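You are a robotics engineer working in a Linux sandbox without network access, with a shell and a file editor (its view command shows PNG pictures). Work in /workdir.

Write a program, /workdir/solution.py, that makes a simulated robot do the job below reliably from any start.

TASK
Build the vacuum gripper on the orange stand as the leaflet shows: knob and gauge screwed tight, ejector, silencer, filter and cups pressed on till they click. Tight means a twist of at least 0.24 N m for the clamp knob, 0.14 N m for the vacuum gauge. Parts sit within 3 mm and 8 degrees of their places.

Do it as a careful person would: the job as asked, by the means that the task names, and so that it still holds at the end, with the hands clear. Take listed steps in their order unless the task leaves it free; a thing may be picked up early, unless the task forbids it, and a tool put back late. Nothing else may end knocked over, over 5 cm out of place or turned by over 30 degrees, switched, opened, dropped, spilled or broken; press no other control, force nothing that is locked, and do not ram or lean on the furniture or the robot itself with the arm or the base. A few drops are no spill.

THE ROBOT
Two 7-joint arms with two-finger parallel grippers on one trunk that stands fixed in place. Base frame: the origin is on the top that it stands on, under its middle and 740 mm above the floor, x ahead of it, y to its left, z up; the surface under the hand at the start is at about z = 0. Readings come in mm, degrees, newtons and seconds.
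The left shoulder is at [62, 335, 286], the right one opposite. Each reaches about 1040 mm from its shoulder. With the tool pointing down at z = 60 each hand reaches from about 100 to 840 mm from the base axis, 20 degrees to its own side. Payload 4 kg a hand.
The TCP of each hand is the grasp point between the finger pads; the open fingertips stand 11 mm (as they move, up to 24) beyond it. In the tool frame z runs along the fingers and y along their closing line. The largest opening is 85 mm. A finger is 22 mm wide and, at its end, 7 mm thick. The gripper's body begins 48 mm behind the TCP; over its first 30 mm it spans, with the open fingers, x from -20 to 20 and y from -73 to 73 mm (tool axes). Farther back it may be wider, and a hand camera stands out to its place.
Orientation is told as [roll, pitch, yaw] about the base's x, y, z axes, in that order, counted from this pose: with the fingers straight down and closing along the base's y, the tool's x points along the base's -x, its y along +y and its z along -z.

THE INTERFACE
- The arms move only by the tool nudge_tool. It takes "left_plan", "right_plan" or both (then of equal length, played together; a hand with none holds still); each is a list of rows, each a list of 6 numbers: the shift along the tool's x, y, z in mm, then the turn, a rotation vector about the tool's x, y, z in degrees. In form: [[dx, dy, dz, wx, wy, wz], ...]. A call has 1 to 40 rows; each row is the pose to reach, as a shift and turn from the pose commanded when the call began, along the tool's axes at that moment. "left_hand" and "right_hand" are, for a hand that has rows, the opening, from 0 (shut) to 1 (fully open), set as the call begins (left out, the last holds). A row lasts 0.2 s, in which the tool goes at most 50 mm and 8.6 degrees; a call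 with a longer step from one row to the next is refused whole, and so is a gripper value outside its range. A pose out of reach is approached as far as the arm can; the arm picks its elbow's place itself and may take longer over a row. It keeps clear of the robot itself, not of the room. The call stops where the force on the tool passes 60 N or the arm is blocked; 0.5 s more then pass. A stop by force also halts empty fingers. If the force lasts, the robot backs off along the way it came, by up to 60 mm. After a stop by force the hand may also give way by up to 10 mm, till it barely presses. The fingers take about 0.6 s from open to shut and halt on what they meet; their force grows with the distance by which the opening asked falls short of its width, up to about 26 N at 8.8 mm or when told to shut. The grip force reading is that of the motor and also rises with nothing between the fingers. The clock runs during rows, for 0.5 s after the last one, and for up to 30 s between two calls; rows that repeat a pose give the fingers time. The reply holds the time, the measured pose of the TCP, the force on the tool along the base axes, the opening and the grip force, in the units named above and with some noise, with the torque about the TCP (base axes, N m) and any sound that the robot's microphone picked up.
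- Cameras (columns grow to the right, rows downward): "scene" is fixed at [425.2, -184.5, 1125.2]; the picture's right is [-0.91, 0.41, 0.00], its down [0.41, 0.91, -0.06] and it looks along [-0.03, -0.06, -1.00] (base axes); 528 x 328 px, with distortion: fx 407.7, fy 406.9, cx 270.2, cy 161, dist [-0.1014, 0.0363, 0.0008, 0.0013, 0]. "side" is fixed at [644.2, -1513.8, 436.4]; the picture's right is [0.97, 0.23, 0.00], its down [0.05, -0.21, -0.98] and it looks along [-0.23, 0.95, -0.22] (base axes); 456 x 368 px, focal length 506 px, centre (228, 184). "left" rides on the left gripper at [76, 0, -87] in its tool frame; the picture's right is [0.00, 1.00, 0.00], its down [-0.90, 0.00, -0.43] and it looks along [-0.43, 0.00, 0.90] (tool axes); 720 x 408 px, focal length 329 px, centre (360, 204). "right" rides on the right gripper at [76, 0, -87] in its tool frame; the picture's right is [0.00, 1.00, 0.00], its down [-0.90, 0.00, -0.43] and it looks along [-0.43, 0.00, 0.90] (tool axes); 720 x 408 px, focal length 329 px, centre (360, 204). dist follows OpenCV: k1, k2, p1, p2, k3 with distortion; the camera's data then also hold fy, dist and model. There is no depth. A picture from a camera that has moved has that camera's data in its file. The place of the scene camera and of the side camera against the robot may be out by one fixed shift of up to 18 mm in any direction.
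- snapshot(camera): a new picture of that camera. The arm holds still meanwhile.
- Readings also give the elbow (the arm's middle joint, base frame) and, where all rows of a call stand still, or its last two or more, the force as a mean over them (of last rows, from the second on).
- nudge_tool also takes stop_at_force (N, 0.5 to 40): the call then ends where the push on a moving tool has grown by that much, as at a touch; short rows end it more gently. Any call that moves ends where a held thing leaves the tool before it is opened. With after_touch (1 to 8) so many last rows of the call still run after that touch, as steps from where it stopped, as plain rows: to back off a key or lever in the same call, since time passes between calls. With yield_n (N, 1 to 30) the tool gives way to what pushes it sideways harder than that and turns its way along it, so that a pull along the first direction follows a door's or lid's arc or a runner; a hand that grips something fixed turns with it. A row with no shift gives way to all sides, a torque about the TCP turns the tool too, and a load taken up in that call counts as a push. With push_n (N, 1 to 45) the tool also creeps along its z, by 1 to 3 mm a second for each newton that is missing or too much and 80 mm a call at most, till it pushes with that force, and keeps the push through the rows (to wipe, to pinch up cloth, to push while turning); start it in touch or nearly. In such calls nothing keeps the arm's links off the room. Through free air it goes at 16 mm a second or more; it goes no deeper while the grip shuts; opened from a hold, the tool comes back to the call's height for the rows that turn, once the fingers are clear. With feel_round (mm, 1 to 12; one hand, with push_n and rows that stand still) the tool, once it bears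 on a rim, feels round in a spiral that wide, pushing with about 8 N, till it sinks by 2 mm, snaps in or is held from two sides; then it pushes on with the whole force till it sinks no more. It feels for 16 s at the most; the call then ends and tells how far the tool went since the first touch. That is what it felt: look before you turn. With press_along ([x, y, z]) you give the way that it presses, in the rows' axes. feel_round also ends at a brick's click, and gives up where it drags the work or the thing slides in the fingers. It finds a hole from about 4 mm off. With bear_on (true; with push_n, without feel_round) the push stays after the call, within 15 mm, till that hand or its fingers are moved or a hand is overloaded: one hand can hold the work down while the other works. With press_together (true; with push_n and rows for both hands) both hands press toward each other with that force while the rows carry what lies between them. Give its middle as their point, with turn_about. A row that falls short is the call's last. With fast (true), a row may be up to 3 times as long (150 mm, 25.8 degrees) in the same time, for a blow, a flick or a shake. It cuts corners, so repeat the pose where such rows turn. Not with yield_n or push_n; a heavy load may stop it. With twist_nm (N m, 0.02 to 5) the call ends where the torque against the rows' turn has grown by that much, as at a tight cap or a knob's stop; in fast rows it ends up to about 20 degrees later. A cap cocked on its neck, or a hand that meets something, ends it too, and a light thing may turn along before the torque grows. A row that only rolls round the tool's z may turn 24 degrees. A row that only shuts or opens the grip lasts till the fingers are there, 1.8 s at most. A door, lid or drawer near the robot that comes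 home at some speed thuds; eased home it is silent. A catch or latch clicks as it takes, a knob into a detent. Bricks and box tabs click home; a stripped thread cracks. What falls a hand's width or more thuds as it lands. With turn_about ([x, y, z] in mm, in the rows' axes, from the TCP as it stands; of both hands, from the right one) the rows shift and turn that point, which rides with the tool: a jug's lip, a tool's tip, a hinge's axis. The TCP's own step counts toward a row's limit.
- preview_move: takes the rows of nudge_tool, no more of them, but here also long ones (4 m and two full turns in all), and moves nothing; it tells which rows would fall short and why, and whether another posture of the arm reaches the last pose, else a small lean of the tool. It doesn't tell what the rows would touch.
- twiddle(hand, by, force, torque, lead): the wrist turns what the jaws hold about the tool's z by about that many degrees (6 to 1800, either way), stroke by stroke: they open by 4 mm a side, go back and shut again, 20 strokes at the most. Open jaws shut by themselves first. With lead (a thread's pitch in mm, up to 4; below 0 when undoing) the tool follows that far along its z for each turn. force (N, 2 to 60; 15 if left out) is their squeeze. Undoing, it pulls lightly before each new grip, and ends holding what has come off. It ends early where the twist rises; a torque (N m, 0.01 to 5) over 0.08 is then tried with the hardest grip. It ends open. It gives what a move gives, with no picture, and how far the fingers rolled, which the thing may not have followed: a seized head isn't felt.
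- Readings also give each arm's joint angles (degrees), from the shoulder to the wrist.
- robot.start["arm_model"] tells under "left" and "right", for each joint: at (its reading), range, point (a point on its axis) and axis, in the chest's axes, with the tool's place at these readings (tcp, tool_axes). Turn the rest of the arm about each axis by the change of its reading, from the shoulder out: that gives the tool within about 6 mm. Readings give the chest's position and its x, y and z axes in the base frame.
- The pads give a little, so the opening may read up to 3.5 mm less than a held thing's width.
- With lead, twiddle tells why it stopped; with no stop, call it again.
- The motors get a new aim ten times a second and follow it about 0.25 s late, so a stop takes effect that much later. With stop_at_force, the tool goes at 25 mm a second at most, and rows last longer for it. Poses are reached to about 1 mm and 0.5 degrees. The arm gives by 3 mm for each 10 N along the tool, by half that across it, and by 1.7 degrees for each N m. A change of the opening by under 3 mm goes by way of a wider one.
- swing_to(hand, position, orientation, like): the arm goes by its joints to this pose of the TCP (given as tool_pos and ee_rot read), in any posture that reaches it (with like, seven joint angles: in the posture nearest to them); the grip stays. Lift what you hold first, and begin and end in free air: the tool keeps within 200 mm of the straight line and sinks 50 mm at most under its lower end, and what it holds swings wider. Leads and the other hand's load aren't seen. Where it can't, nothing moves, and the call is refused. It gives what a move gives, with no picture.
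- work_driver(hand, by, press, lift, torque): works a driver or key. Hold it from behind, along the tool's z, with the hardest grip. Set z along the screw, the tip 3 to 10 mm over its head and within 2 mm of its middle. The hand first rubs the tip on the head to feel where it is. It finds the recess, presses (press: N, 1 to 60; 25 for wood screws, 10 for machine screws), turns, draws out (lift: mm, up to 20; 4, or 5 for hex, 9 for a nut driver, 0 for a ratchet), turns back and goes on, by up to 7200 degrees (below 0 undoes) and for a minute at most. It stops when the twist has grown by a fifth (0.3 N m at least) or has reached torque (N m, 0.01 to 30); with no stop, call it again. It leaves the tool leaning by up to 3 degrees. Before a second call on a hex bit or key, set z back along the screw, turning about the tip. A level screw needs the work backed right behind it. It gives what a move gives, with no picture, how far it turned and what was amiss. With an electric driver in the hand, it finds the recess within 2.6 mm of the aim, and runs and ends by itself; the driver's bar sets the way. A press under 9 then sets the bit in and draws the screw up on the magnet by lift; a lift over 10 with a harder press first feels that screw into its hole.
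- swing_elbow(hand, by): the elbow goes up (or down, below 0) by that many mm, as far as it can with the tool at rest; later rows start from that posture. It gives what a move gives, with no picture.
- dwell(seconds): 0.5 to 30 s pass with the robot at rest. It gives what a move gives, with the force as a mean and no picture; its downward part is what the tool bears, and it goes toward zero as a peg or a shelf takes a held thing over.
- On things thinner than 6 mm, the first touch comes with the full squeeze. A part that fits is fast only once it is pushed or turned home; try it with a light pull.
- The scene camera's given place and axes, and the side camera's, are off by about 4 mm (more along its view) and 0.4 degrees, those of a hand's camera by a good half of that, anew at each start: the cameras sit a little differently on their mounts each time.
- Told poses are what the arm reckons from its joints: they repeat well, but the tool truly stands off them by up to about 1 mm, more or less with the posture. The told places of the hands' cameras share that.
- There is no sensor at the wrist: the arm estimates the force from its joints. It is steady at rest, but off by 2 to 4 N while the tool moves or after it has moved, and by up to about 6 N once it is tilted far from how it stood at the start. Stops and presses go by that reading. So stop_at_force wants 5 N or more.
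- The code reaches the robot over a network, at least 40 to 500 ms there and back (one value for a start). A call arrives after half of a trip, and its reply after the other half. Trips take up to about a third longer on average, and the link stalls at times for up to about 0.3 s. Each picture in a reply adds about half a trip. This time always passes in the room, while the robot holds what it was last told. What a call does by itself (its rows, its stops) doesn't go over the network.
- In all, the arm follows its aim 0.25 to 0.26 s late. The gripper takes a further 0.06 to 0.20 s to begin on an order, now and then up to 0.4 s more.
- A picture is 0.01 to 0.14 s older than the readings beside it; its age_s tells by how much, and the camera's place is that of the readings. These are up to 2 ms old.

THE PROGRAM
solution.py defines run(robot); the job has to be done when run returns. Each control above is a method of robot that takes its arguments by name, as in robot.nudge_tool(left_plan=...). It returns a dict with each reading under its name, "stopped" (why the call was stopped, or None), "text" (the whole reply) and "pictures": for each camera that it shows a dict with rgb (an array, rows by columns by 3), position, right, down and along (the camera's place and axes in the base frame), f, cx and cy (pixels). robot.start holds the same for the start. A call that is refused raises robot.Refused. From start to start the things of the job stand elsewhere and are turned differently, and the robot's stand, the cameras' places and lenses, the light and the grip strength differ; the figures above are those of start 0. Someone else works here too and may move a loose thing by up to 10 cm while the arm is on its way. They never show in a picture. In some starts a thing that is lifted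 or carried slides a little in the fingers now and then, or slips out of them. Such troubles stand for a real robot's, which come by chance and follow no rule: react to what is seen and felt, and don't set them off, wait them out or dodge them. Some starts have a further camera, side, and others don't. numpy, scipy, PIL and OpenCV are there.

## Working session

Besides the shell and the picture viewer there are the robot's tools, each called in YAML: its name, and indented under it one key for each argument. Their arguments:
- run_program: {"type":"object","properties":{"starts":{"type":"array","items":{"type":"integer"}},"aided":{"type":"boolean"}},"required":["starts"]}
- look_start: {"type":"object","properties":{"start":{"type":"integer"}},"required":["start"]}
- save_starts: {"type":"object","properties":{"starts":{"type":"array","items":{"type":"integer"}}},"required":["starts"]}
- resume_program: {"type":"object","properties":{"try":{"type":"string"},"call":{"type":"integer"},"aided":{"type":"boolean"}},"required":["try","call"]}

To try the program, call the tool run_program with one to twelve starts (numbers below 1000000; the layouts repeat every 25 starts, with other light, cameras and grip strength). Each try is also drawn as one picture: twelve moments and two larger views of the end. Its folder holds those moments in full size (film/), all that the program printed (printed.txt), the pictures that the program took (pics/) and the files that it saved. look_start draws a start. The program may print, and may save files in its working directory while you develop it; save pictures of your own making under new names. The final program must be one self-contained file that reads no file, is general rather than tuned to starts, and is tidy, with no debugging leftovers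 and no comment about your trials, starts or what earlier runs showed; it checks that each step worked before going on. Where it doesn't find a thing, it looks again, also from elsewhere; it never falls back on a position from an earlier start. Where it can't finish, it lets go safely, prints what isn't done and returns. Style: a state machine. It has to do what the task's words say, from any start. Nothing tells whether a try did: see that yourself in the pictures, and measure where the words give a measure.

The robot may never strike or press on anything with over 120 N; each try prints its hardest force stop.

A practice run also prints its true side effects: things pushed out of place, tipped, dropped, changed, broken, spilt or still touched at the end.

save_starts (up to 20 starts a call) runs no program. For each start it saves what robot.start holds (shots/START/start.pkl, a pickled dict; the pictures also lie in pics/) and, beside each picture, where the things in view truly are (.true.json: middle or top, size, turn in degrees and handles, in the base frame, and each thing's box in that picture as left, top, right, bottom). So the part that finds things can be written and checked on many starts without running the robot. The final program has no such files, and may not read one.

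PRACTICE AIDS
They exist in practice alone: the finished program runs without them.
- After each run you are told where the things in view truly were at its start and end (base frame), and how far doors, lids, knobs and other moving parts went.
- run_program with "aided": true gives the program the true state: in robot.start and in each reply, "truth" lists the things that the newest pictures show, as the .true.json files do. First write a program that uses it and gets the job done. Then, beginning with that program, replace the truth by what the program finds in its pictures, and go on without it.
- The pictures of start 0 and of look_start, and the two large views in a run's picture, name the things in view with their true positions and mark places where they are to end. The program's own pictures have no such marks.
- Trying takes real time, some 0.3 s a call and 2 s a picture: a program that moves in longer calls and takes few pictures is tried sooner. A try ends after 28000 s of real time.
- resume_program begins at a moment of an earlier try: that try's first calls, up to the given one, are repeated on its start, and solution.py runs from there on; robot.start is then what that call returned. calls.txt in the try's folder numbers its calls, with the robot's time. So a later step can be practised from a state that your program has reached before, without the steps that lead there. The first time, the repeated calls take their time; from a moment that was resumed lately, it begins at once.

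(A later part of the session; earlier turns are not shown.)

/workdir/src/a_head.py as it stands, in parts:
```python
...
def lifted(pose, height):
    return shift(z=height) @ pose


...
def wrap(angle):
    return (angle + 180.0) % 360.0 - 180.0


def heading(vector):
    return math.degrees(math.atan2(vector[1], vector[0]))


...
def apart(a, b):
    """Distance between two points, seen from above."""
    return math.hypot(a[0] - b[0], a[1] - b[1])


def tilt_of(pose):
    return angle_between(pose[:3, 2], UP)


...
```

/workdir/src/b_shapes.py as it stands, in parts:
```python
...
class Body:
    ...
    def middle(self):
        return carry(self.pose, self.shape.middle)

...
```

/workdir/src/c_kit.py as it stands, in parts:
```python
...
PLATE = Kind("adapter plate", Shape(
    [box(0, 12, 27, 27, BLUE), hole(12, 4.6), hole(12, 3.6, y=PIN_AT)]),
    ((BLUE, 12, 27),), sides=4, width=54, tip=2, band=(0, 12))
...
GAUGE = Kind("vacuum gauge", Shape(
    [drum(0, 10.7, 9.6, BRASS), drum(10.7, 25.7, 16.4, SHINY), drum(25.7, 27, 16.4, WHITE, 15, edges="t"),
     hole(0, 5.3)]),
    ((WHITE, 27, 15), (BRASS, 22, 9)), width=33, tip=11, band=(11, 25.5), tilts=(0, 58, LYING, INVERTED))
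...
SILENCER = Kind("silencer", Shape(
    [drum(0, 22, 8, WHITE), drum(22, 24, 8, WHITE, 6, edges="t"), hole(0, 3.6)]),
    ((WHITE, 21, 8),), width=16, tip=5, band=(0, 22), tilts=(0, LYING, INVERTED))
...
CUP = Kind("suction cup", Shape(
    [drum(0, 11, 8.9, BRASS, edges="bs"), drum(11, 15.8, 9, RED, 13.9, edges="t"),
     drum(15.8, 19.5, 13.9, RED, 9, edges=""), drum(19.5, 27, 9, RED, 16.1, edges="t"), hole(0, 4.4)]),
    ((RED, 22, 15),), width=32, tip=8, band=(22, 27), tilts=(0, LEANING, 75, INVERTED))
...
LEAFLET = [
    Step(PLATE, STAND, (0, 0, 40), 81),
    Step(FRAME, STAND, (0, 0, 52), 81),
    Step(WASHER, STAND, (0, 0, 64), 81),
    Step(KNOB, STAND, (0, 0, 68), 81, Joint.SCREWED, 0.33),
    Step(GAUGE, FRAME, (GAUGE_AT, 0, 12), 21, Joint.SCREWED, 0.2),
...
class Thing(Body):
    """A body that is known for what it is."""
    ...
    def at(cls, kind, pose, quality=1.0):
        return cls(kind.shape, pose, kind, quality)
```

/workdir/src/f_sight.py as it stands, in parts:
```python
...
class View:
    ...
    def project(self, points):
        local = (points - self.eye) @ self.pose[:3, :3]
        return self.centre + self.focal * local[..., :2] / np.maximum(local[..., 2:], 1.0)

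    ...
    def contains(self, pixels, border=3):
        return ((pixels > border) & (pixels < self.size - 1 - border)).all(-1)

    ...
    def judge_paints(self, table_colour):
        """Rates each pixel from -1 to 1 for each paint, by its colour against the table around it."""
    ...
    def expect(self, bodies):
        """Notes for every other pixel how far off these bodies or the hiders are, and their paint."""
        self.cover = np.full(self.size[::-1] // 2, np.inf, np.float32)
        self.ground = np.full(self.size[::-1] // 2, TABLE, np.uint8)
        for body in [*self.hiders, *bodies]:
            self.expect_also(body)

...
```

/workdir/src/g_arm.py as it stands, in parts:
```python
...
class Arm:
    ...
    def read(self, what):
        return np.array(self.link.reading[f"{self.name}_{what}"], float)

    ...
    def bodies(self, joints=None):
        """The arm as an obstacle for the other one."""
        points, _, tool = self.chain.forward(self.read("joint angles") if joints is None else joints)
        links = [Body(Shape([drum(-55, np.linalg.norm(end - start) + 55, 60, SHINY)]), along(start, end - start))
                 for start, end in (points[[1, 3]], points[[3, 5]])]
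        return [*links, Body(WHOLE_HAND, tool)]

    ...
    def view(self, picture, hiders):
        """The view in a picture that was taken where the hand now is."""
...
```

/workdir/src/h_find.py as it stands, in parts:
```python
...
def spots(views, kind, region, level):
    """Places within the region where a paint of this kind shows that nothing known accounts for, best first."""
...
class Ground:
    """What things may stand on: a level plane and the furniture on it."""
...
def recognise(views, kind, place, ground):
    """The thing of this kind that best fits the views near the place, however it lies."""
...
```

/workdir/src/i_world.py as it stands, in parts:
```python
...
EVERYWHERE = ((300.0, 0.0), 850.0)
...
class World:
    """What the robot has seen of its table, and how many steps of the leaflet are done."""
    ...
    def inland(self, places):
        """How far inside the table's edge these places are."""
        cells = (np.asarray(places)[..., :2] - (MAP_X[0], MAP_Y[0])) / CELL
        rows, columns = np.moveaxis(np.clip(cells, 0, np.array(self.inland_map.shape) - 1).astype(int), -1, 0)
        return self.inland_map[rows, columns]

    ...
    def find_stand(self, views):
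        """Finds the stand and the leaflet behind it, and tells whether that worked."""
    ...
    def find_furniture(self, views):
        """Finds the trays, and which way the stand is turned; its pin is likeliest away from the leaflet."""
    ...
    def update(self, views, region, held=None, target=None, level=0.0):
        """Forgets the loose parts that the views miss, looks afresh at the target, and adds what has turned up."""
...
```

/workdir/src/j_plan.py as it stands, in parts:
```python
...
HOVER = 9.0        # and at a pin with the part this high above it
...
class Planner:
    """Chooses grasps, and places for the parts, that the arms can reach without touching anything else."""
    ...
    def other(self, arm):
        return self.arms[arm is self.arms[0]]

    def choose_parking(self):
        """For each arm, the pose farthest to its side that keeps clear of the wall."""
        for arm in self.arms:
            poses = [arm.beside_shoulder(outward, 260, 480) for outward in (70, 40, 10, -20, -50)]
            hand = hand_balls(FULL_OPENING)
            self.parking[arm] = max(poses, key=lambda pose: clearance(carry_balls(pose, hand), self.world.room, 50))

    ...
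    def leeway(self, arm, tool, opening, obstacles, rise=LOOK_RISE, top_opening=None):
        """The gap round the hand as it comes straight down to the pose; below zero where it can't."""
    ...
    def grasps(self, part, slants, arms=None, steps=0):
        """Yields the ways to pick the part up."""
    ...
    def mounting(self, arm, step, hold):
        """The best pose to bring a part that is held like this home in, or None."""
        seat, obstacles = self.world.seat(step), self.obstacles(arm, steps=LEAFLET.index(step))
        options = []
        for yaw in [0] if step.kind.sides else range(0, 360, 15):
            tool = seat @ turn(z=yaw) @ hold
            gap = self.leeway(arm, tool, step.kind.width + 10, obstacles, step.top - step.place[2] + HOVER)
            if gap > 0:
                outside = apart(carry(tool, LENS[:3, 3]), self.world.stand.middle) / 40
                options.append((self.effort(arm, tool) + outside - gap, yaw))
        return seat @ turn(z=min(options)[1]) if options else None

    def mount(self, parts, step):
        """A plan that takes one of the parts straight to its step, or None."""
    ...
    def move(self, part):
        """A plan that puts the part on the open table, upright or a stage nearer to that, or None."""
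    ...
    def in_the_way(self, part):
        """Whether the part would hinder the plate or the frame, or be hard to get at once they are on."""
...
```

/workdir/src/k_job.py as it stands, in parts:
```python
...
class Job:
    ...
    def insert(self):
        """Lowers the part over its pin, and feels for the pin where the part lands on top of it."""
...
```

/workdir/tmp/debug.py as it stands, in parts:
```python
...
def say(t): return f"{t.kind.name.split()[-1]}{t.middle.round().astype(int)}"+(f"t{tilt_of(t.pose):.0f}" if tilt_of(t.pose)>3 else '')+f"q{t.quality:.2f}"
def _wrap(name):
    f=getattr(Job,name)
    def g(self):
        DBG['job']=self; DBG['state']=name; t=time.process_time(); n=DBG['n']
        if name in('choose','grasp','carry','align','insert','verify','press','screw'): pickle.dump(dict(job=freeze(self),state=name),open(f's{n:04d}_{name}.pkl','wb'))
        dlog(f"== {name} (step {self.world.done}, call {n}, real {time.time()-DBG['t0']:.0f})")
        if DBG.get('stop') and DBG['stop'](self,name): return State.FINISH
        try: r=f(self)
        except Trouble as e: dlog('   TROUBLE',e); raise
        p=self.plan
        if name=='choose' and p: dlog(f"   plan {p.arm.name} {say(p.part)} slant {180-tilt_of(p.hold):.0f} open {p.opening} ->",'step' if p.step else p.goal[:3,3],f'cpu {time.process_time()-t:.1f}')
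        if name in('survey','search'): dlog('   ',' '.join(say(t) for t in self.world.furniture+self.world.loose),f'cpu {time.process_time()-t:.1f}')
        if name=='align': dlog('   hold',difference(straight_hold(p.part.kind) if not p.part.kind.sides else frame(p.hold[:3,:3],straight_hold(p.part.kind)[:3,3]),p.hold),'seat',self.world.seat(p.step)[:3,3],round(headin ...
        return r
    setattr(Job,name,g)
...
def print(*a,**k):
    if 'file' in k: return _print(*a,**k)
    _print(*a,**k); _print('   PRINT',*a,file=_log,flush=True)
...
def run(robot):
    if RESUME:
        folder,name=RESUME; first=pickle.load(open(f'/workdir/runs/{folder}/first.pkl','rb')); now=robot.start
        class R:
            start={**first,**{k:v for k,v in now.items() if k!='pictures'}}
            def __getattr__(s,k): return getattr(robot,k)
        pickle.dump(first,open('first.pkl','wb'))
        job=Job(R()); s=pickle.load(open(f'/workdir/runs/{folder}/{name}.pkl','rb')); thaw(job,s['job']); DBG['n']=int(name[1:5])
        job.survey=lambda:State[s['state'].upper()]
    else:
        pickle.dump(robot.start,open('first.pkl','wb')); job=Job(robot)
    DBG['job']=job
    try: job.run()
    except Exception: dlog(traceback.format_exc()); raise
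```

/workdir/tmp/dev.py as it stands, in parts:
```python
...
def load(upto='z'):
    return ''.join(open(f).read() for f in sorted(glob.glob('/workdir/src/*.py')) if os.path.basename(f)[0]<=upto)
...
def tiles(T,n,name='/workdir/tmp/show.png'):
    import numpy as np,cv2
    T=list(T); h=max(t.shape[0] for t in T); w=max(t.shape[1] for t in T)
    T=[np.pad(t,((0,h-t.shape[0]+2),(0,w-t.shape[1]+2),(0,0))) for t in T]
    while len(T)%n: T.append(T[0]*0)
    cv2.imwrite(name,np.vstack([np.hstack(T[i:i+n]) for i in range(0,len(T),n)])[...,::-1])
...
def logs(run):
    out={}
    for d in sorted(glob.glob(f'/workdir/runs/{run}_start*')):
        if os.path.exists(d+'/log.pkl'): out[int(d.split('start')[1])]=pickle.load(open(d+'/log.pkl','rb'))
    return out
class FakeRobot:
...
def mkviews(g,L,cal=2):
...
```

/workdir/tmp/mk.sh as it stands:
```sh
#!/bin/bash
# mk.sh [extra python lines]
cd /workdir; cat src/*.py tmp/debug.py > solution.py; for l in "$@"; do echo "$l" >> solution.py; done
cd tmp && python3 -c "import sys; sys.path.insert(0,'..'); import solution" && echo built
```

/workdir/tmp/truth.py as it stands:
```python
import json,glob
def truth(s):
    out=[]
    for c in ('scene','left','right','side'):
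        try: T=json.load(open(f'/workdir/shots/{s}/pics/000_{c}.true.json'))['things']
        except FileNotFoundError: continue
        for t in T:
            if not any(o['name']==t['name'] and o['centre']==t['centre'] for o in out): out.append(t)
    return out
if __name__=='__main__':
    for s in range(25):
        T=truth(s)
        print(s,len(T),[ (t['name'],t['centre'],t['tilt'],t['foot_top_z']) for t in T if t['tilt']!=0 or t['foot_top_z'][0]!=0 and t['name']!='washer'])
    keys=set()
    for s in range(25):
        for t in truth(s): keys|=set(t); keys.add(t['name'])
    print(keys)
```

```bash
cd /workdir && python3 - <<'E'
import re
p='src/j_plan.py'; s=open(p).read()
s=s.replace("""            gap = self.leeway(arm, tool, step.kind.width + 10, obstacles, step.top - step.place[2] + HOVER)""","""            gap = self.leeway(arm, lifted(tool, 2), step.kind.width + 10, obstacles, step.top - step.place[2] + HOVER)""")
open(p,'w').write(s)
E
cat > tmp/t_dbg.py <<'E'
from dev import *
from truth import truth
exec(load('k')); g=globals(); np.set_printoptions(suppress=True,precision=1,linewidth=200)
L=logs('013')[100]
arms,V=mkviews(g,L); w=World(list(arms.values()))
w.find_stand(V); w.find_furniture(V); w.update(V,EVERYWHERE)
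P=Planner(list(arms.values()),w); P.choose_parking()
print(w.inland_map.max())
for part in w.loose:
    t0=time.time(); r=P.in_the_way(part); print(part.kind.name,part.middle,r,round(time.time()-t0,2))
    if r:
        t0=time.time(); p=P.move(part); print('  ',p and p.goal[:3,3],round(time.time()-t0,2))
plate=[p for p in w.loose if p.kind is PLATE]
print(P.mount(plate,LEAFLET[0]))
for pl in P.grasps(plate[0],[0]): print(pl.arm.name,pl.cost,P.mounting(pl.arm,LEAFLET[0],pl.hold))
E
python3 tmp/t_dbg.py
```

```text
288.0
gripper frame [154.9 -92.   28.6] False 0.0
adapter plate [ 318.9 -409.7    6. ] False 0.0
ejector [ 388.5 -442.4   17. ] False 0.0
stem sleeve [225.4 165.8  17.8] False 0.0
clamp knob [ 548.4 -439.9    8.1] False 0.0
silencer [ 222.7 -224.8   11.8] False 0.12
air filter [ 460.2 -239.8   15.9] True 0.0
   [ 290. -240.    0.] 0.2
washer [ 353.  -322.5   14.7] False 0.2
suction cup [ 567.2 -309.6   22.3] False 0.11
stem sleeve [343.3 -17.   18. ] False 0.21
suction cup [ 618.6 -265.7   13.5] False 0.0
suction cup [ 518.3 -161.6   13.5] True 0.37
   [ 470.  -120.     0.1] 0.26
vacuum gauge [ 427.5 -374.2   12.8] False 0.09
stem sleeve [ 364.9 -139.6   26. ] True 0.0
   [ 310.  -240.     0.1] 0.29
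stem sleeve [ 351.2 -195.6   25.7] True 0.0
   [ 290.  -240.     0.1] 0.28
Plan(arm=<__main__.Arm object at 0x7f98a8a68cd0>, part=Thing(shape=<__main__.Shape object at 0x7f98903da780>, pose=array([[   0.9,   -0.5,    0. ,  318.9],
       [   0.5,    0.9,   -0. , -409.7],
       [  -0. ,    0. ,    1. ,   -0.1],
       [   0. ,    0. ,    0. ,    1. ]]), kind=Kind(name='adapter plate', shape=<__main__.Shape object at 0x7f98903da780>, marks=((4, 12, 27),), sides=4, width=54, tip=2, band=(0, 12), tilts=(0,)), quality=np.float64(0.7727358443267005)), start=array([[   0.9,   -0.5,    0. ,  318.9],
       [   0.5,    0.9,   -0. , -409.7],
       [  -0. ,    0. ,    1. ,   -0.1],
       [   0. ,    0. ,    0. ,    1. ]]), hold=array([[ 0. ,  1. , -0. ,  0. ],
       [ 1. , -0. , -0. ,  0. ],
       [-0. ,  0. , -1. , 22.2],
       [ 0. ,  0. ,  0. ,  1. ]]), opening=68, tilt=0, cost=np.float64(-11.400139630162577), goal=array([[   0.7,    0.7,    0. ,  390.7],
       [  -0.7,    0.7,   -0. , -175.7],
       [  -0. ,    0. ,    1. ,   39.5],
       [   0. ,    0. ,    0. ,    1. ]]), step=Step(kind=Kind(name='adapter plate', shape=<__main__.Shape object at 0x7f98903da780>, marks=((4, 12, 27),), sides=4, width=54, tip=2, band=(0, 12), tilts=(0,)), base=Kind(name='stand', shape=<__main__.Shape object at 0x7f98963c7cb0>, marks=((2, 8, 50),), sides=4, width=0.0, tip=0.0, band=(), tilts=(0,)), place=(0, 0, 40), top=81, joint=<Joint.LAID: 1>, twist=0.0))
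right -9.304819252798985 [[   0.7    0.7    0.   390.7]
 [  -0.7    0.7   -0.  -175.7]
 [  -0.     0.     1.    39.5]
 [   0.     0.     0.     1. ]]
right -10.205250019100227 [[   0.7    0.7    0.   390.7]
 [  -0.7    0.7   -0.  -175.7]
 [  -0.     0.     1.    39.5]
 [   0.     0.     0.     1. ]]
right -11.105435595241175 [[   0.7    0.7    0.   390.7]
 [  -0.7    0.7   -0.  -175.7]
 [  -0.     0.     1.    39.5]
 [   0.     0.     0.     1. ]]
right -11.400139630162577 [[   0.7    0.7    0.   390.7]
 [  -0.7    0.7   -0.  -175.7]
 [  -0.     0.     1.    39.5]
 [   0.     0.     0.     1. ]]
```

```bash
cd /workdir && python3 - <<'E'
import sys; sys.path.insert(0,'tmp')
from truth import truth
import json
T=truth(9)
for t in T: print(json.dumps(t)[:330])
E
cat src/k_job.py | head -0; python3 tmp/t_find.py 013 2>&1 | grep -v "^   1\|^[0-9]"
```

```text
{"name": "adapter plate", "centre": [331.0, -92.0, 6.0], "size": [54.0, 54.0, 12.0], "yaw": -114.0, "tilt": 0, "foot_top_z": [0.0, 12.0], "box": [209, 176, 228, 196]}
{"name": "gripper frame", "centre": [237.0, 186.0, 29.0], "size": [202.0, 122.0, 58.0], "yaw": -16.0, "tilt": 0, "foot_top_z": [0.0, 58.0], "box": [163, 228, 223, 295]}
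{"name": "washer", "centre": [210.0, -291.0, 15.0], "size": [24.0, 24.0, 4.0], "yaw": -83.0, "tilt": 0, "foot_top_z": [13.0, 17.0], "box": [269, 160, 276, 165]}
{"name": "stem sleeve", "centre": [405.0, -76.0, 18.0], "size": [18.0, 18.0, 36.0], "yaw": 167.0, "tilt": 0, "foot_top_z": [0.0, 36.0], "box": [197, 174, 204, 181]}
{"name": "stem sleeve", "centre": [459.0, -39.0, 18.0], "size": [18.0, 18.0, 36.0], "yaw": 18.0, "tilt": 0, "foot_top_z": [0.0, 36.0], "box": [180, 174, 187, 181]}
{"name": "stem sleeve", "centre": [272.0, 18.0, 18.0], "size": [18.0, 18.0, 36.0], "yaw": 108.0, "tilt": 0, "foot_top_z": [0.0, 36.0], "box": [208, 215, 215, 220]}
{"name": "stem sleeve", "centre": [245.0, -169.0, 18.0], "size": [18.0, 18.0, 36.0], "yaw": 92.0, "tilt": 0, "foot_top_z": [0.0, 36.0], "box": [244, 179, 250, 185]}
{"name": "clamp knob", "centre": [167.0, -211.0, 8.0], "size": [32.0, 32.0, 16.0], "yaw": -1.0, "tilt": 0, "foot_top_z": [0.0, 16.0], "box": [266, 181, 274, 189]}
{"name": "vacuum gauge", "centre": [238.0, -483.0, 14.0], "size": [33.0, 33.0, 27.0], "yaw": 128.0, "tilt": 0, "foot_top_z": [0.0, 27.0], "box": [290, 118, 298, 127]}
{"name": "ejector", "centre": [467.0, -349.0, 11.0], "size": [22.0, 22.0, 34.0], "yaw": 88.0, "tilt": 90, "foot_top_z": [-3.0, 24.0], "box": [228, 116, 236, 123]}
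{"name": "silencer", "centre": [283.0, -302.0, 12.0], "size": [16.0, 16.0, 24.0], "yaw": 34.0, "tilt": 0, "foot_top_z": [0.0, 24.0]}
{"name": "air filter", "centre": [419.0, -555.0, 10.0], "size": [21.0, 21.0, 32.0], "yaw": 177.0, "tilt": 90, "foot_top_z": [-5.0, 25.0], "box": [264, 86, 272, 94]}
{"name": "suction cup", "centre": [255.0, -589.0, 14.0], "size": [32.0, 32.0, 27.0], "yaw": -120.0, "tilt": 0, "foot_top_z": [0.0, 27.0]}
{"name": "suction cup", "centre": [438.0, -264.0, 14.0], "size": [32.0, 32.0, 27.0], "yaw": 121.0, "tilt": 0, "foot_top_z": [0.0, 27.0], "box": [219, 133, 227, 141]}
{"name": "suction cup", "centre": [536.0, -445.0, 14.0], "size": [32.0, 32.0, 27.0], "yaw": -6.0, "tilt": 0, "foot_top_z": [0.0, 27.0], "box": [227, 89, 235, 98]}
{"name": "suction cup", "centre": [221.0, -363.0, 14.0], "size": [32.0, 32.0, 27.0], "yaw": 27.0, "tilt": 0, "foot_top_z": [0.0, 27.0], "box": [276, 142, 284, 150]}
    look right [ 430. -420.  300.] -45;    look right [ 580. -570.  300.] 180;    look left [130.  30. 300.] 0;    look right [ 130. -570.  300.] 180;    look left [130. 180. 300.] 90;    look right [ 580. -270.  300.] 45;    look right [ 130. -120.  300.] -135;0.7
   plan ('left', 'suction cup', array([ 518.3, -161.6,   13.5]), array([ 470. , -120. ,    0.1]), False) 0.7
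    look right [ 430. -420.  300.] -90;    look left [430. 330. 300.] 45;    look right [130.  30. 300.] 0;    look right [ 430. -420.  300.] -45;    look left [280. 480. 300.] 90;    look left [580. 330. 300.] -90;    look right [ 130. -570.  300.] 180;    look right [ 580. -420.  300.] 45;    look left [130.  30. 300.] 180;1.0
   plan ('left', 'suction cup', array([405.9,  15.5,  13.8]), array([310. ,  80. ,   0.1]), False) 0.7
    look right [ 430. -570.  300.] -90;    look left [430. 330. 300.] 45;    look left [ 280. -270.  300.] 45;    look left [130. 480. 300.] 180;    look right [ 430. -570.  300.] 135;    look left [430. 180. 300.] 45;    look right [ 580. -570.  300.] 0;    look left [ 130. -120.  300.] 180;    look left [580. 480. 300.] 45;    look right [ 130. -570.  300.] 180;1.0
   plan ('right', 'adapter plate', array([ 387.4, -288.4,    4.7]), array([ 351.6, -200.9,   38.7]), True) 1.4
    look left [430. 330. 300.] 90;    look left [580. 480. 300.] 180;    look right [ 130. -120.  300.] 0;    look left [130. 480. 300.] 90;    look right [ 130. -120.  300.] 180;    look left [580. 330. 300.] -45;0.6
   plan ('left', 'silencer', array([375.5, 167.5,  12.5]), array([410. , 240. ,   0.1]), False) 0.6
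    look left [430. 480. 300.] 45;    look left [280. 330. 300.] 45;    look right [ 130. -120.  300.] 0;    look left [580. 480. 300.] 180;    look left [130.  30. 300.] 180;    look left [130. 480. 300.] 180;0.6
   plan ('right', 'washer', array([204. ,  82.7,  15.6]), array([310. , 280. ,   0.1]), False) 0.9
    look right [ 430. -420.  300.] -45;    look left [430. 330. 300.] 90;    look right [ 430. -420.  300.] -90;    look left [430. 480. 300.] 45;    look left [130.  30. 300.] 0;    look left [430.  30. 300.] 0;    look left [130. 480. 300.] 180;    look right [ 130. -570.  300.] -135;    look left [580. 330. 300.] -45;    look right [ 580. -420.  300.] 90;1.0
   plan ('left', 'stem sleeve', array([428.4, -21.6,  17.8]), array([450. , -60. ,   0.1]), False) 0.5
```

```bash
cd /workdir && tmp/mk.sh "DBG['stop']=lambda job,name: name=='choose'"
```

```text
built
```

run_program:
  starts: [201,202,205,209]
  aided: true

```text
start 201: the program ran to its end; ended at 168 s after 45 calls; force stops 0; side effects: none; picture: runs/014_start201/film.png
truly, at the start (base frame, mm): adapter plate middle [379.0, -348.0, 6.0], turned -4.0 degrees; gripper frame middle [254.0, 47.0, 29.0], turned -90.0 degrees; washer middle [158.0, -302.0, 15.0], turned -57.0 degrees; stem sleeve middle [144.0, -156.0, 18.0], turned -152.0 degrees; stem sleeve middle [461.0, 94.0, 18.0], turned 106.0 degrees; stem sleeve middle [228.0, -237.0, 18.0], turned 113.0 degrees; stem sleeve middle [290.0, -160.0, 18.0], turned 149.0 degrees; clamp knob middle [209.0, -391.0, 8.0], turned 79.0 degrees; vacuum gauge middle [292.0, -516.0, 23.0], turned 36.0 degrees; ejector middle [389.0, -235.0, 17.0], turned 22.0 degrees; silencer middle [422.0, -526.0, 12.0], turned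 93.0 degrees; air filter middle [512.0, -451.0, 16.0], turned 11.0 degrees; suction cup middle [340.0, -150.0, 14.0], turned 128.0 degrees; suction cup middle [231.0, -623.0, 14.0], turned -58.0 degrees; suction cup middle [339.0, -672.0, 14.0], turned 17.0 degrees; suction cup middle [278.0, -319.0, 14.0], turned 31.0 degrees
truly, at the end (base frame, mm): adapter plate middle [379.0, -348.0, 6.0], turned -4.0 degrees; gripper frame middle [254.0, 47.0, 29.0], turned -90.0 degrees; washer middle [158.0, -302.0, 15.0], turned -57.0 degrees; stem sleeve middle [144.0, -156.0, 18.0], turned -152.0 degrees; stem sleeve middle [461.0, 94.0, 18.0], turned 106.0 degrees; stem sleeve middle [228.0, -237.0, 18.0], turned 113.0 degrees; stem sleeve middle [290.0, -160.0, 18.0], turned 149.0 degrees; clamp knob middle [209.0, -391.0, 8.0], turned 79.0 degrees; vacuum gauge middle [292.0, -516.0, 23.0], turned 36.0 degrees; ejector middle [389.0, -235.0, 17.0], turned 22.0 degrees; silencer middle [422.0, -526.0, 12.0], turned 93.0 degrees; air filter middle [512.0, -451.0, 16.0], turned 11.0 degrees; suction cup middle [340.0, -150.0, 14.0], turned 128.0 degrees; suction cup middle [231.0, -623.0, 14.0], turned -58.0 degrees; suction cup middle [339.0, -672.0, 14.0], turned 17.0 degrees; suction cup middle [278.0, -319.0, 14.0], turned 31.0 degrees
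Not done: adapter plate, gripper frame, washer, clamp knob, vacuum gauge, ejector, silencer, air filter, stem sleeve, stem sleeve, stem sleeve, stem sleeve, suction cup, suction cup, suction cup, suction cup.

start 202: the program ran to its end; ended at 158 s after 46 calls; force stops 0; side effects: none; picture: runs/014_start202/film.png
truly, at the start (base frame, mm): adapter plate middle [204.0, -265.0, 6.0], turned 87.0 degrees; gripper frame middle [166.0, -2.0, 29.0], turned -174.0 degrees; washer middle [237.0, -378.0, 15.0], turned -91.0 degrees; stem sleeve middle [270.0, -109.0, 18.0], turned 163.0 degrees; stem sleeve middle [396.0, -137.0, 18.0], turned -48.0 degrees; stem sleeve middle [431.0, 163.0, 18.0], turned 177.0 degrees; clamp knob middle [249.0, -548.0, 8.0], turned 95.0 degrees; vacuum gauge middle [330.0, -327.0, 14.0], turned -72.0 degrees; ejector middle [333.0, -697.0, 17.0], turned -28.0 degrees; silencer middle [351.0, -592.0, 21.0], turned 162.0 degrees; air filter middle [519.0, -497.0, 16.0], turned -121.0 degrees; suction cup middle [398.0, -306.0, 14.0], turned -145.0 degrees; suction cup middle [330.0, -142.0, 14.0], turned 10.0 degrees; suction cup middle [133.0, -427.0, 14.0], turned 45.0 degrees; suction cup middle [405.0, -491.0, 14.0], turned 49.0 degrees; cup board middle [334.0, -495.0, 9.0], turned -90.0 degrees
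truly, at the end (base frame, mm): adapter plate middle [204.0, -265.0, 6.0], turned 87.0 degrees; gripper frame middle [166.0, -2.0, 29.0], turned -174.0 degrees; washer middle [237.0, -378.0, 15.0], turned -91.0 degrees; stem sleeve middle [270.0, -109.0, 18.0], turned 163.0 degrees; stem sleeve middle [135.0, -142.0, 18.0], turned 27.0 degrees; stem sleeve middle [396.0, -137.0, 18.0], turned -48.0 degrees; stem sleeve middle [431.0, 163.0, 18.0], turned 177.0 degrees; clamp knob middle [249.0, -548.0, 8.0], turned 95.0 degrees; vacuum gauge middle [330.0, -327.0, 14.0], turned -72.0 degrees; ejector middle [333.0, -697.0, 17.0], turned -28.0 degrees; silencer middle [351.0, -592.0, 21.0], turned 162.0 degrees; air filter middle [519.0, -497.0, 16.0], turned -121.0 degrees; suction cup middle [398.0, -306.0, 14.0], turned -145.0 degrees; suction cup middle [330.0, -142.0, 14.0], turned 10.0 degrees; suction cup middle [133.0, -427.0, 14.0], turned 45.0 degrees; suction cup middle [405.0, -491.0, 14.0], turned 49.0 degrees
Not done: adapter plate, gripper frame, washer, clamp knob, vacuum gauge, ejector, silencer, air filter, stem sleeve, stem sleeve, stem sleeve, stem sleeve, suction cup, suction cup, suction cup, suction cup.

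start 205: the program ran to its end; ended at 150 s after 42 calls; force stops 0; side effects: none; picture: runs/014_start205/film.png
truly, at the start (base frame, mm): adapter plate middle [180.0, -146.0, 6.0], turned -16.0 degrees; gripper frame middle [225.0, 239.0, 29.0], turned -88.0 degrees; washer middle [256.0, -185.0, 15.0], turned -80.0 degrees; stem sleeve middle [195.0, -55.0, 18.0], turned -62.0 degrees; stem sleeve middle [434.0, 2.0, 18.0], turned -159.0 degrees; stem sleeve middle [251.0, -78.0, 18.0], turned 19.0 degrees; stem sleeve middle [313.0, -120.0, 26.0], turned -130.0 degrees; clamp knob middle [129.0, -47.0, 8.0], turned -119.0 degrees; vacuum gauge middle [414.0, -443.0, 23.0], turned -23.0 degrees; ejector middle [470.0, -512.0, 17.0], turned -34.0 degrees; silencer middle [371.0, -213.0, 12.0], turned -50.0 degrees; air filter middle [95.0, -215.0, 16.0], turned -2.0 degrees; suction cup middle [234.0, -274.0, 14.0], turned 126.0 degrees; suction cup middle [322.0, -35.0, 12.0], turned -109.0 degrees; suction cup middle [487.0, -224.0, 14.0], turned 105.0 degrees; suction cup middle [242.0, -469.0, 14.0], turned -163.0 degrees
truly, at the end (base frame, mm): adapter plate middle [180.0, -146.0, 6.0], turned -16.0 degrees; gripper frame middle [225.0, 239.0, 29.0], turned -88.0 degrees; washer middle [256.0, -185.0, 15.0], turned -80.0 degrees; stem sleeve middle [195.0, -55.0, 18.0], turned -62.0 degrees; stem sleeve middle [434.0, 2.0, 18.0], turned -159.0 degrees; stem sleeve middle [251.0, -78.0, 18.0], turned 19.0 degrees; stem sleeve middle [313.0, -120.0, 26.0], turned -130.0 degrees; clamp knob middle [129.0, -47.0, 8.0], turned -119.0 degrees; vacuum gauge middle [414.0, -443.0, 23.0], turned -23.0 degrees; ejector middle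 [470.0, -512.0, 17.0], turned -34.0 degrees; silencer middle [371.0, -213.0, 12.0], turned -50.0 degrees; air filter middle [95.0, -215.0, 16.0], turned -2.0 degrees; suction cup middle [234.0, -274.0, 14.0], turned 126.0 degrees; suction cup middle [322.0, -35.0, 12.0], turned -109.0 degrees; suction cup middle [487.0, -224.0, 14.0], turned 105.0 degrees; suction cup middle [242.0, -469.0, 14.0], turned -163.0 degrees
Not done: adapter plate, gripper frame, washer, clamp knob, vacuum gauge, ejector, silencer, air filter, stem sleeve, stem sleeve, stem sleeve, stem sleeve, suction cup, suction cup, suction cup, suction cup.

start 209: the program ran to its end; ended at 171 s after 44 calls; force stops 0; side effects: none; picture: runs/014_start209/film.png
truly, at the start (base frame, mm): adapter plate middle [331.0, -92.0, 6.0], turned -114.0 degrees; gripper frame middle [237.0, 186.0, 29.0], turned -16.0 degrees; washer middle [210.0, -291.0, 15.0], turned -83.0 degrees; stem sleeve middle [405.0, -76.0, 18.0], turned 167.0 degrees; stem sleeve middle [459.0, -39.0, 18.0], turned 18.0 degrees; stem sleeve middle [272.0, 18.0, 18.0], turned 108.0 degrees; stem sleeve middle [245.0, -169.0, 18.0], turned 92.0 degrees; clamp knob middle [167.0, -211.0, 8.0], turned -1.0 degrees; vacuum gauge middle [238.0, -483.0, 14.0], turned 128.0 degrees; ejector middle [467.0, -349.0, 11.0], turned 88.0 degrees; silencer middle [283.0, -302.0, 12.0], turned 34.0 degrees; air filter middle [419.0, -555.0, 10.0], turned 177.0 degrees; suction cup middle [255.0, -589.0, 14.0], turned -120.0 degrees; suction cup middle [438.0, -264.0, 14.0], turned 121.0 degrees; suction cup middle [536.0, -445.0, 14.0], turned -6.0 degrees; suction cup middle [221.0, -363.0, 14.0], turned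 27.0 degrees
truly, at the end (base frame, mm): adapter plate middle [331.0, -92.0, 6.0], turned -114.0 degrees; gripper frame middle [237.0, 186.0, 29.0], turned -16.0 degrees; washer middle [210.0, -291.0, 15.0], turned -83.0 degrees; stem sleeve middle [405.0, -76.0, 18.0], turned 167.0 degrees; stem sleeve middle [459.0, -39.0, 18.0], turned 18.0 degrees; stem sleeve middle [272.0, 18.0, 18.0], turned 108.0 degrees; stem sleeve middle [245.0, -169.0, 18.0], turned 92.0 degrees; clamp knob middle [167.0, -211.0, 8.0], turned -1.0 degrees; vacuum gauge middle [238.0, -483.0, 14.0], turned 128.0 degrees; ejector middle [467.0, -349.0, 11.0], turned 88.0 degrees; silencer middle [283.0, -302.0, 12.0], turned 34.0 degrees; air filter middle [419.0, -555.0, 10.0], turned 177.0 degrees; suction cup middle [255.0, -589.0, 14.0], turned -120.0 degrees; suction cup middle [438.0, -264.0, 14.0], turned 121.0 degrees; suction cup middle [536.0, -445.0, 14.0], turned -6.0 degrees; suction cup middle [221.0, -363.0, 14.0], turned 27.0 degrees
Not done: adapter plate, gripper frame, washer, clamp knob, vacuum gauge, ejector, silencer, air filter, stem sleeve, stem sleeve, stem sleeve, stem sleeve, suction cup, suction cup, suction cup, suction cup.
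```

```bash
cd /workdir && cat > tmp/ev_survey.py <<'E'
from dev import *
from truth import truth
exec(load('k')); g=globals(); np.set_printoptions(suppress=True,precision=1)
KINDS={k.name:k for k in list(globals().values()) if isinstance(k,Kind)}
for run in sys.argv[1:]:
  for d in sorted(glob.glob(f'/workdir/runs/{run}_start*')):
    s=int(d.split('start')[1]); f=sorted(glob.glob(d+'/s*_choose.pkl'))
    if not f: print(s,'no survey'); continue
    J=pickle.load(open(f[0],'rb'))['job']; T=[t for t in truth(s%25) if t['name'] in KINDS]; out=[]; used=set(); E=[];Q=[]
    for n,p,q in J['loose']:
        x=Thing.at(KINDS[n],p,q); t=min((t for t in T if t['name']==n),key=lambda t:apart(t['centre'],x.middle)); e=np.linalg.norm(t['centre']-x.middle)
        if e<20: used.add(id(t)); E.append(e);Q.append(q)
        bad=e>3 or abs(tilt_of(p)-t['tilt'])>5 or x.kind.sides and abs(wrap(heading(p[:,0])-t['yaw']))>3
        if bad: out.append(f"{n.split()[-1]}{x.middle.round()} q{q:.2f} e{e:.1f} t{tilt_of(p):.0f}/{t['tilt']}"+(f" y{wrap(heading(p[:,0])-t['yaw']):.0f}" if x.kind.sides else ''))
    cpu=[l for l in open(d+'/log.txt') if 'cpu' in l][0].split('cpu')[1].strip(); real=[l for l in open(d+'/log.txt') if l.startswith('== choose')][0].split('real')[1].strip()
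    print(s,f'pics {len(glob.glob(d+"/p0*.pkl"))} cpu {cpu} real {real} furn',[round(float(q),2) for n,p,q in J['furniture']],f'med e {np.median(E):.1f} minq {min(Q):.2f}','; '.join(out),'MISSING' if len(used)<len(T) else '',[(t['name'],t['centre']) for t in T if id(t) not in used] or '')
E
python3 tmp/ev_survey.py 014; cut -c1-200 runs/014_start209/log.txt | head -60
```

```text
201 pics 15 cpu 19.7 real 154) furn [0.78, 0.95, 0.77, 0.72] med e 1.7 minq 0.72 silencer[ -3. 338.  12.] q0.58 e963.0 t0/0  
202 pics 15 cpu 20.9 real 148) furn [0.86, 0.94, 0.78, 0.72] med e 0.6 minq 0.62  MISSING [('suction cup', [133.0, -427.0, 14.0])]
205 pics 15 cpu 19.9 real 131) furn [0.84, 0.91, 0.82, 0.71] med e 1.0 minq 0.61 gauge[324. -36.  15.] q0.61 e416.5 t90/0 MISSING [('vacuum gauge', [414.0, -443.0, 23.0]), ('suction cup', [322.0, -35.0, 12.0])]
209 pics 14 cpu 19.8 real 156) furn [0.91, 0.93, 0.82, 0.69] med e 0.9 minq 0.70 silencer[  5. 328.   8.] q0.62 e688.6 t90/0  
== survey (step 0, call 0, real 0)
   1 t=1/0.8 nudge l {'left_hand': 1.0} p=[369.9 -69.8 377.8] r=[-0.2  0.   0.1] F=[ 0.1 -0.6 -0.1] w=85.2  
   2 t=3/1.4 nudge l  p=[243.6  92.9 378. ] r=[-0.2 -0.1  0. ] F=[-1.2 -0.1 -1.3] w=85.2  
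   3 t=4/0.5 nudge r {'right_hand': 1.0} p=[ 431.1 -483.7  380.6] r=[ 0.  -0.1  0.1] F=[ 0.5  0.1 -2.3] w=85.2  
   4 t=5/1.2 nudge r  p=[ 337.4 -445.1  380.6] r=[ 0.  -0.2  0. ] F=[ 0.6 -0.3 -0.8] w=85.2  
   5 t=6/1.5 swing l  p=[270.  100.1 349.9] r=[-0.1  0.1  0.1] F=[-0.9  0.9  0. ] w=85.2 [ 47.   0.  -0.  98.  -0.  81. 133.] 
   6 t=23/11.8 swing r  p=[ 269.6 -199.9  350.2] r=[0.2 0.  0. ] F=[-0.6  0.1 -1. ] w=85.2 [ 35.  -9.   3. 107.   0.  82. 148.] 
   7 picture 1 left survey
   8 picture 2 right survey
   9 t=31/6.0 swing l  p=[148.7 574.6 480.4] r=[   0.1   -0.1 -110.1] F=[ 0.3 -0.6 -1.1] w=85.2 [-66.  -6.   4.  80.   0. 106.  -0.] 
  10 t=35/3.9 swing r  p=[ 430.  -570.7  299.9] r=[ -0.1  -0.1 -90. ] F=[-0.2  0.4 -1. ] w=85.2 [-33.  19.   0.  85.   0.  76. 123.] 
  11 picture 3 right survey
  12 t=42/5.4 swing r  p=[ 148.4 -574.4  480.6] r=[  0.    0.  110.2] F=[-2.2  1.6 -0.4] w=85.2 [-66.  -6.   4.  80.   0. 106.  -0.] 
  13 t=45/2.8 swing l  p=[430.5 479.5 299.7] r=[   0.    -0.1 -134.7] F=[-2.  -0.3 -1.5] w=85.2 [-22.  13.   0.  92.  -0.  74. -23.] 
  14 picture 4 left survey
  15 t=48/2.5 swing l  p=[149.  574.1 479.8] r=[  -0.2    0.1 -110.1] F=[-0.7  0.2 -0.3] w=85.2 [-66.  -6.   3.  80.   0. 106.  -0.] 
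  16 t=52/3.5 swing r  p=[ 130.1 -570.2  299.7] r=[ 0.1 -0.1 44.8] F=[ 1.1  0.  -1.1] w=85.2 [-71.  -7.   3. 114.   0.  73. -62.] 
  17 picture 5 right survey
  18 t=56/3.2 swing r  p=[ 148.9 -574.8  480.4] r=[  0.    0.2 110. ] F=[-1.4  0.5  0.9] w=85.2 [-66.  -6.   3.  80.   0. 106.  -0.] 
  19 t=63/5.8 swing l  p=[130.1  29.9 300.1] r=[  -0.1   -0.1 -179.8] F=[ 0.6  0.1 -1. ] w=85.2 [ 65.   2. -12. 106.   0.  72. -77.] 
  20 picture 6 left survey
  21 t=70/4.8 swing l  p=[148.7 574.8 480.2] r=[   0.     0.  -110.1] F=[-1.7 -0.1  1.3] w=85.2 [-64.  -6.   5.  80.   1. 106.  -0.] 
  22 t=77/4.5 swing r  p=[ 579.9 -420.1  299.9] r=[ 0.1 -0.1 45.1] F=[-0.7 -1.9  0.2] w=85.2 [  -9.   31.    1.   66.   -1.   83. -124.] 
  23 picture 7 right survey
  24 t=85/5.3 swing r  p=[ 149.1 -574.   480.4] r=[ -0.2   0.2 110.2] F=[0.8 0.6 0.1] w=85.2 [-66.  -6.   4.  80.   0. 106.  -0.] 
  25 t=93/6.7 swing l  p=[430.  480.1 299.9] r=[ 0.   0.1 -0.3] F=[-0.4 -0.7 -2.2] w=85.2 [ -23.   13.   -1.   92.    0.   74. -158.] 
  26 picture 8 left survey
  27 t=102/7.0 swing l  p=[149.  574.7 480. ] r=[  -0.1   -0.2 -110. ] F=[-0.4  0.8 -0.4] w=85.2 [-68.  -6.   2.  80.   0. 106.  -0.] 
  28 t=110/6.6 swing r  p=[130.4  30.2 299.9] r=[  0.1  -0.2 179.9] F=[ 0.2 -0.3  0.1] w=85.2 [ 80.   9.   1.  98.  -0.  73. -78.] 
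  29 picture 9 right survey
  30 t=117/4.9 swing r  p=[ 149.2 -574.3  480.3] r=[ -0.1   0.1 110. ] F=[-1.2 -0.2 -2.1] w=85.2 [-66.  -6.   3.  80.   0. 106.  -0.] 
  31 t=124/5.2 swing l  p=[580.1 179.4 300.6] r=[  0.    0.2 -90.2] F=[-2.  -0.5 -2.1] w=85.2 [  16.   33.    0.   62.    0.   85. -106.] 
  32 picture 10 left survey
  33 t=130/5.5 swing l  p=[148.9 574.8 480.5] r=[   0.1    0.1 -109.8] F=[-0.2  0.6 -2.5] w=85.2 [-66.  -6.   4.  80.   0. 106.  -0.] 
  34 t=132/2.1 swing r  p=[ 129.7 -569.2  299.6] r=[ -0.1  -0.3 134.8] F=[ 1.5 -0.8 -0.4] w=85.2 [-74.  -7.  -0. 114.   0.  73.  29.] 
  35 picture 11 right survey
  36 t=135/2.1 swing r  p=[ 148.9 -574.   479.9] r=[  0.   -0.1 110. ] F=[ 0.4 -0.3 -0.2] w=85.2 [-72.  -6.  -2.  80.  -0. 106.   0.] 
  37 t=139/2.6 swing l  p=[130.4 480.3 299.9] r=[   0.    -0.1 -180. ] F=[-1.6  1.  -1.3] w=85.2 [-62. -19.   2. 123.   1.  77.  64.] 
  38 picture 12 left survey
  39 t=144/3.4 swing l  p=[149.4 574.3 479.7] r=[  -0.1    0.  -109.8] F=[-0.5 -0.7 -2.5] w=85.2 [-69.  -6.   1.  80.   0. 106.  -0.] 
  40 t=149/3.1 swing r  p=[ 309.6 -210.1  190.1] r=[  0.   -0.3 -90.2] F=[-0.2  0.2 -3.1] w=85.2 [ 20.   6.  -6. 125.   1.  49.  63.] 
  41 picture 13 right survey
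  42 t=150/1.1 swing r  p=[ 400.  -210.1  189.5] r=[ -0.1  -0.2 -90.3] F=[-0.2 -1.3  0.1] w=85.2 [ 20.  16.   0. 112.   0.  52.  70.] 
  43 picture 14 right survey
    stand[ 353 -200   41]q0.91 tray[ 384 -438    8]q0.93 tray[413  94   6]q0.82 rest[ 210 -291    9]q0.69 frame[237 186  29]q0.89 plate[331 -92   6]q0.87 sleeve[ 245 -170   17]q0.86 knob[ 167 -211    
== choose (step 0, call 43, real 156)
  44 t=171/10.5 swing r  p=[ 149.  -574.4  480.1] r=[ -0.1  -0.1 109.8] F=[ 0.3  1.3 -1. ] w=85.2 [-67.  -6.   3.  80.   0. 106.  -0.] 
   PRINT Not done: adapter plate, gripper frame, washer, clamp knob, vacuum gauge, ejector, silencer, air filter, stem sleeve, stem sleeve, stem sleeve, stem sleeve, suction cup, suction cup, suction 
```

```bash
cd /workdir && cat >> tmp/dev.py <<'E'
def harness(g):
    src=open('/workdir/tmp/debug.py').read(); exec(src[src.index('KINDS='):src.index('def _wrap')],g)
def folder(d): return d if d.startswith('/') else f'/workdir/runs/{d}'
def job_of(g,d,frozen=None,reading=None):
    job=g['Job'](FakeRobot(pickle.load(open(folder(d)+'/first.pkl','rb'))))
    if frozen: g['thaw'](job,frozen)
    if reading: job.link.reading=reading
    return job
def pic(d,n): return pickle.load(open(f'{folder(d)}/p{n:03d}.pkl','rb'))
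def view_of(g,d,n,lens=None):
    e=pic(d,n); job=job_of(g,d,e['job'],e['reading']); a=job.arms[e['hand']=='right']
    if lens: a.lens,a.table_colour=lens[e['hand']=='right'][1:]
    v=a.view(e['pic'],job.planner.other(a).bodies()); v.judge_paints(a.table_colour); v.hand=e['hand']
    return job,v,e
def survey_views(g,d):
    f=sorted(glob.glob(folder(d)+'/s*_choose.pkl'))[0]; J=pickle.load(open(f,'rb'))['job']; V=[]; n=1
    while os.path.exists(f'{folder(d)}/p{n:03d}.pkl') and pic(d,n)['state']=='survey': V.append(view_of(g,d,n,J['arms'])[1]); n+=1
    return job_of(g,d,J),V
def crops(V,P,r=45,size=200):
    import numpy as np,cv2
    T=[]
    for i,v in enumerate(V):
        u=v.project(np.array(P,float))
        if v.contains(u,-10):
            k=r*v.focal/np.linalg.norm(v.eye-P); M=np.array([[2*k/size,0,u[0]-k],[0,2*k/size,u[1]-k]])
            im=cv2.warpAffine(v.rgb,M,(size,size),flags=cv2.INTER_CUBIC|cv2.WARP_INVERSE_MAP); cv2.putText(im,str(i+1),(3,12),0,.4,(0,0,255),1); T.append(im)
    return T
E
cat > tmp/t_dbg.py <<'E'
from dev import *
exec(load('k')); g=globals(); harness(g); np.set_printoptions(suppress=True,precision=2,linewidth=200)
T=[]
for d,kind,P in (('014_start202',CUP,(133,-427,14)),('014_start205',GAUGE,(414,-443,23)),('014_start205',CUP,(322,-35,12)),('014_start209',SILENCER,(5,328,8))):
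    job,V=survey_views(g,d); w=job.world; w.loose=[]; w.expect(V)
    c=crops(V,P); T+=(c+[c[0]*0]*8)[:8]
    print(d,w.inland(np.array(P)),[s.round().tolist() for s in spots(V,kind,EVERYWHERE,0) if w.inland(s)>4][:10],say(recognise(V,kind,np.array(P[:2],float),Ground(0,tuple(w.furniture)))))
tiles(T,8)
E
python3 tmp/t_dbg.py
```

```text
014_start202 231.0 [[132.0, -424.0], [399.0, -307.0], [405.0, -493.0], [330.0, -139.0], [459.0, -391.0], [459.0, -298.0], [465.0, -172.0]] cup[ 134 -418   13]t75q0.30
014_start205 216.0 [[330.0, -43.0], [414.0, -445.0], [471.0, -514.0], [261.0, -181.0], [183.0, 146.0], [372.0, -211.0], [-36.0, 404.0], [225.0, 284.0], [228.0, 179.0], [183.0, 320.0]] gauge[ 414 -443   23]q0.79
014_start205 113.0 [[234.0, -274.0], [240.0, -469.0], [489.0, -226.0], [318.0, -31.0], [507.0, -40.0], [510.0, -133.0], [507.0, 77.0]] cup[322 -34  13]t75q0.49
014_start209 51.0 [[282.0, -304.0], [-6.0, 338.0], [0.0, 329.0], [-42.0, -112.0], [-42.0, -124.0], [6.0, 320.0], [240.0, -490.0], [144.0, 158.0], [216.0, -295.0], [204.0, -289.0]] silencer[  0 336   8]t90q0.61
```

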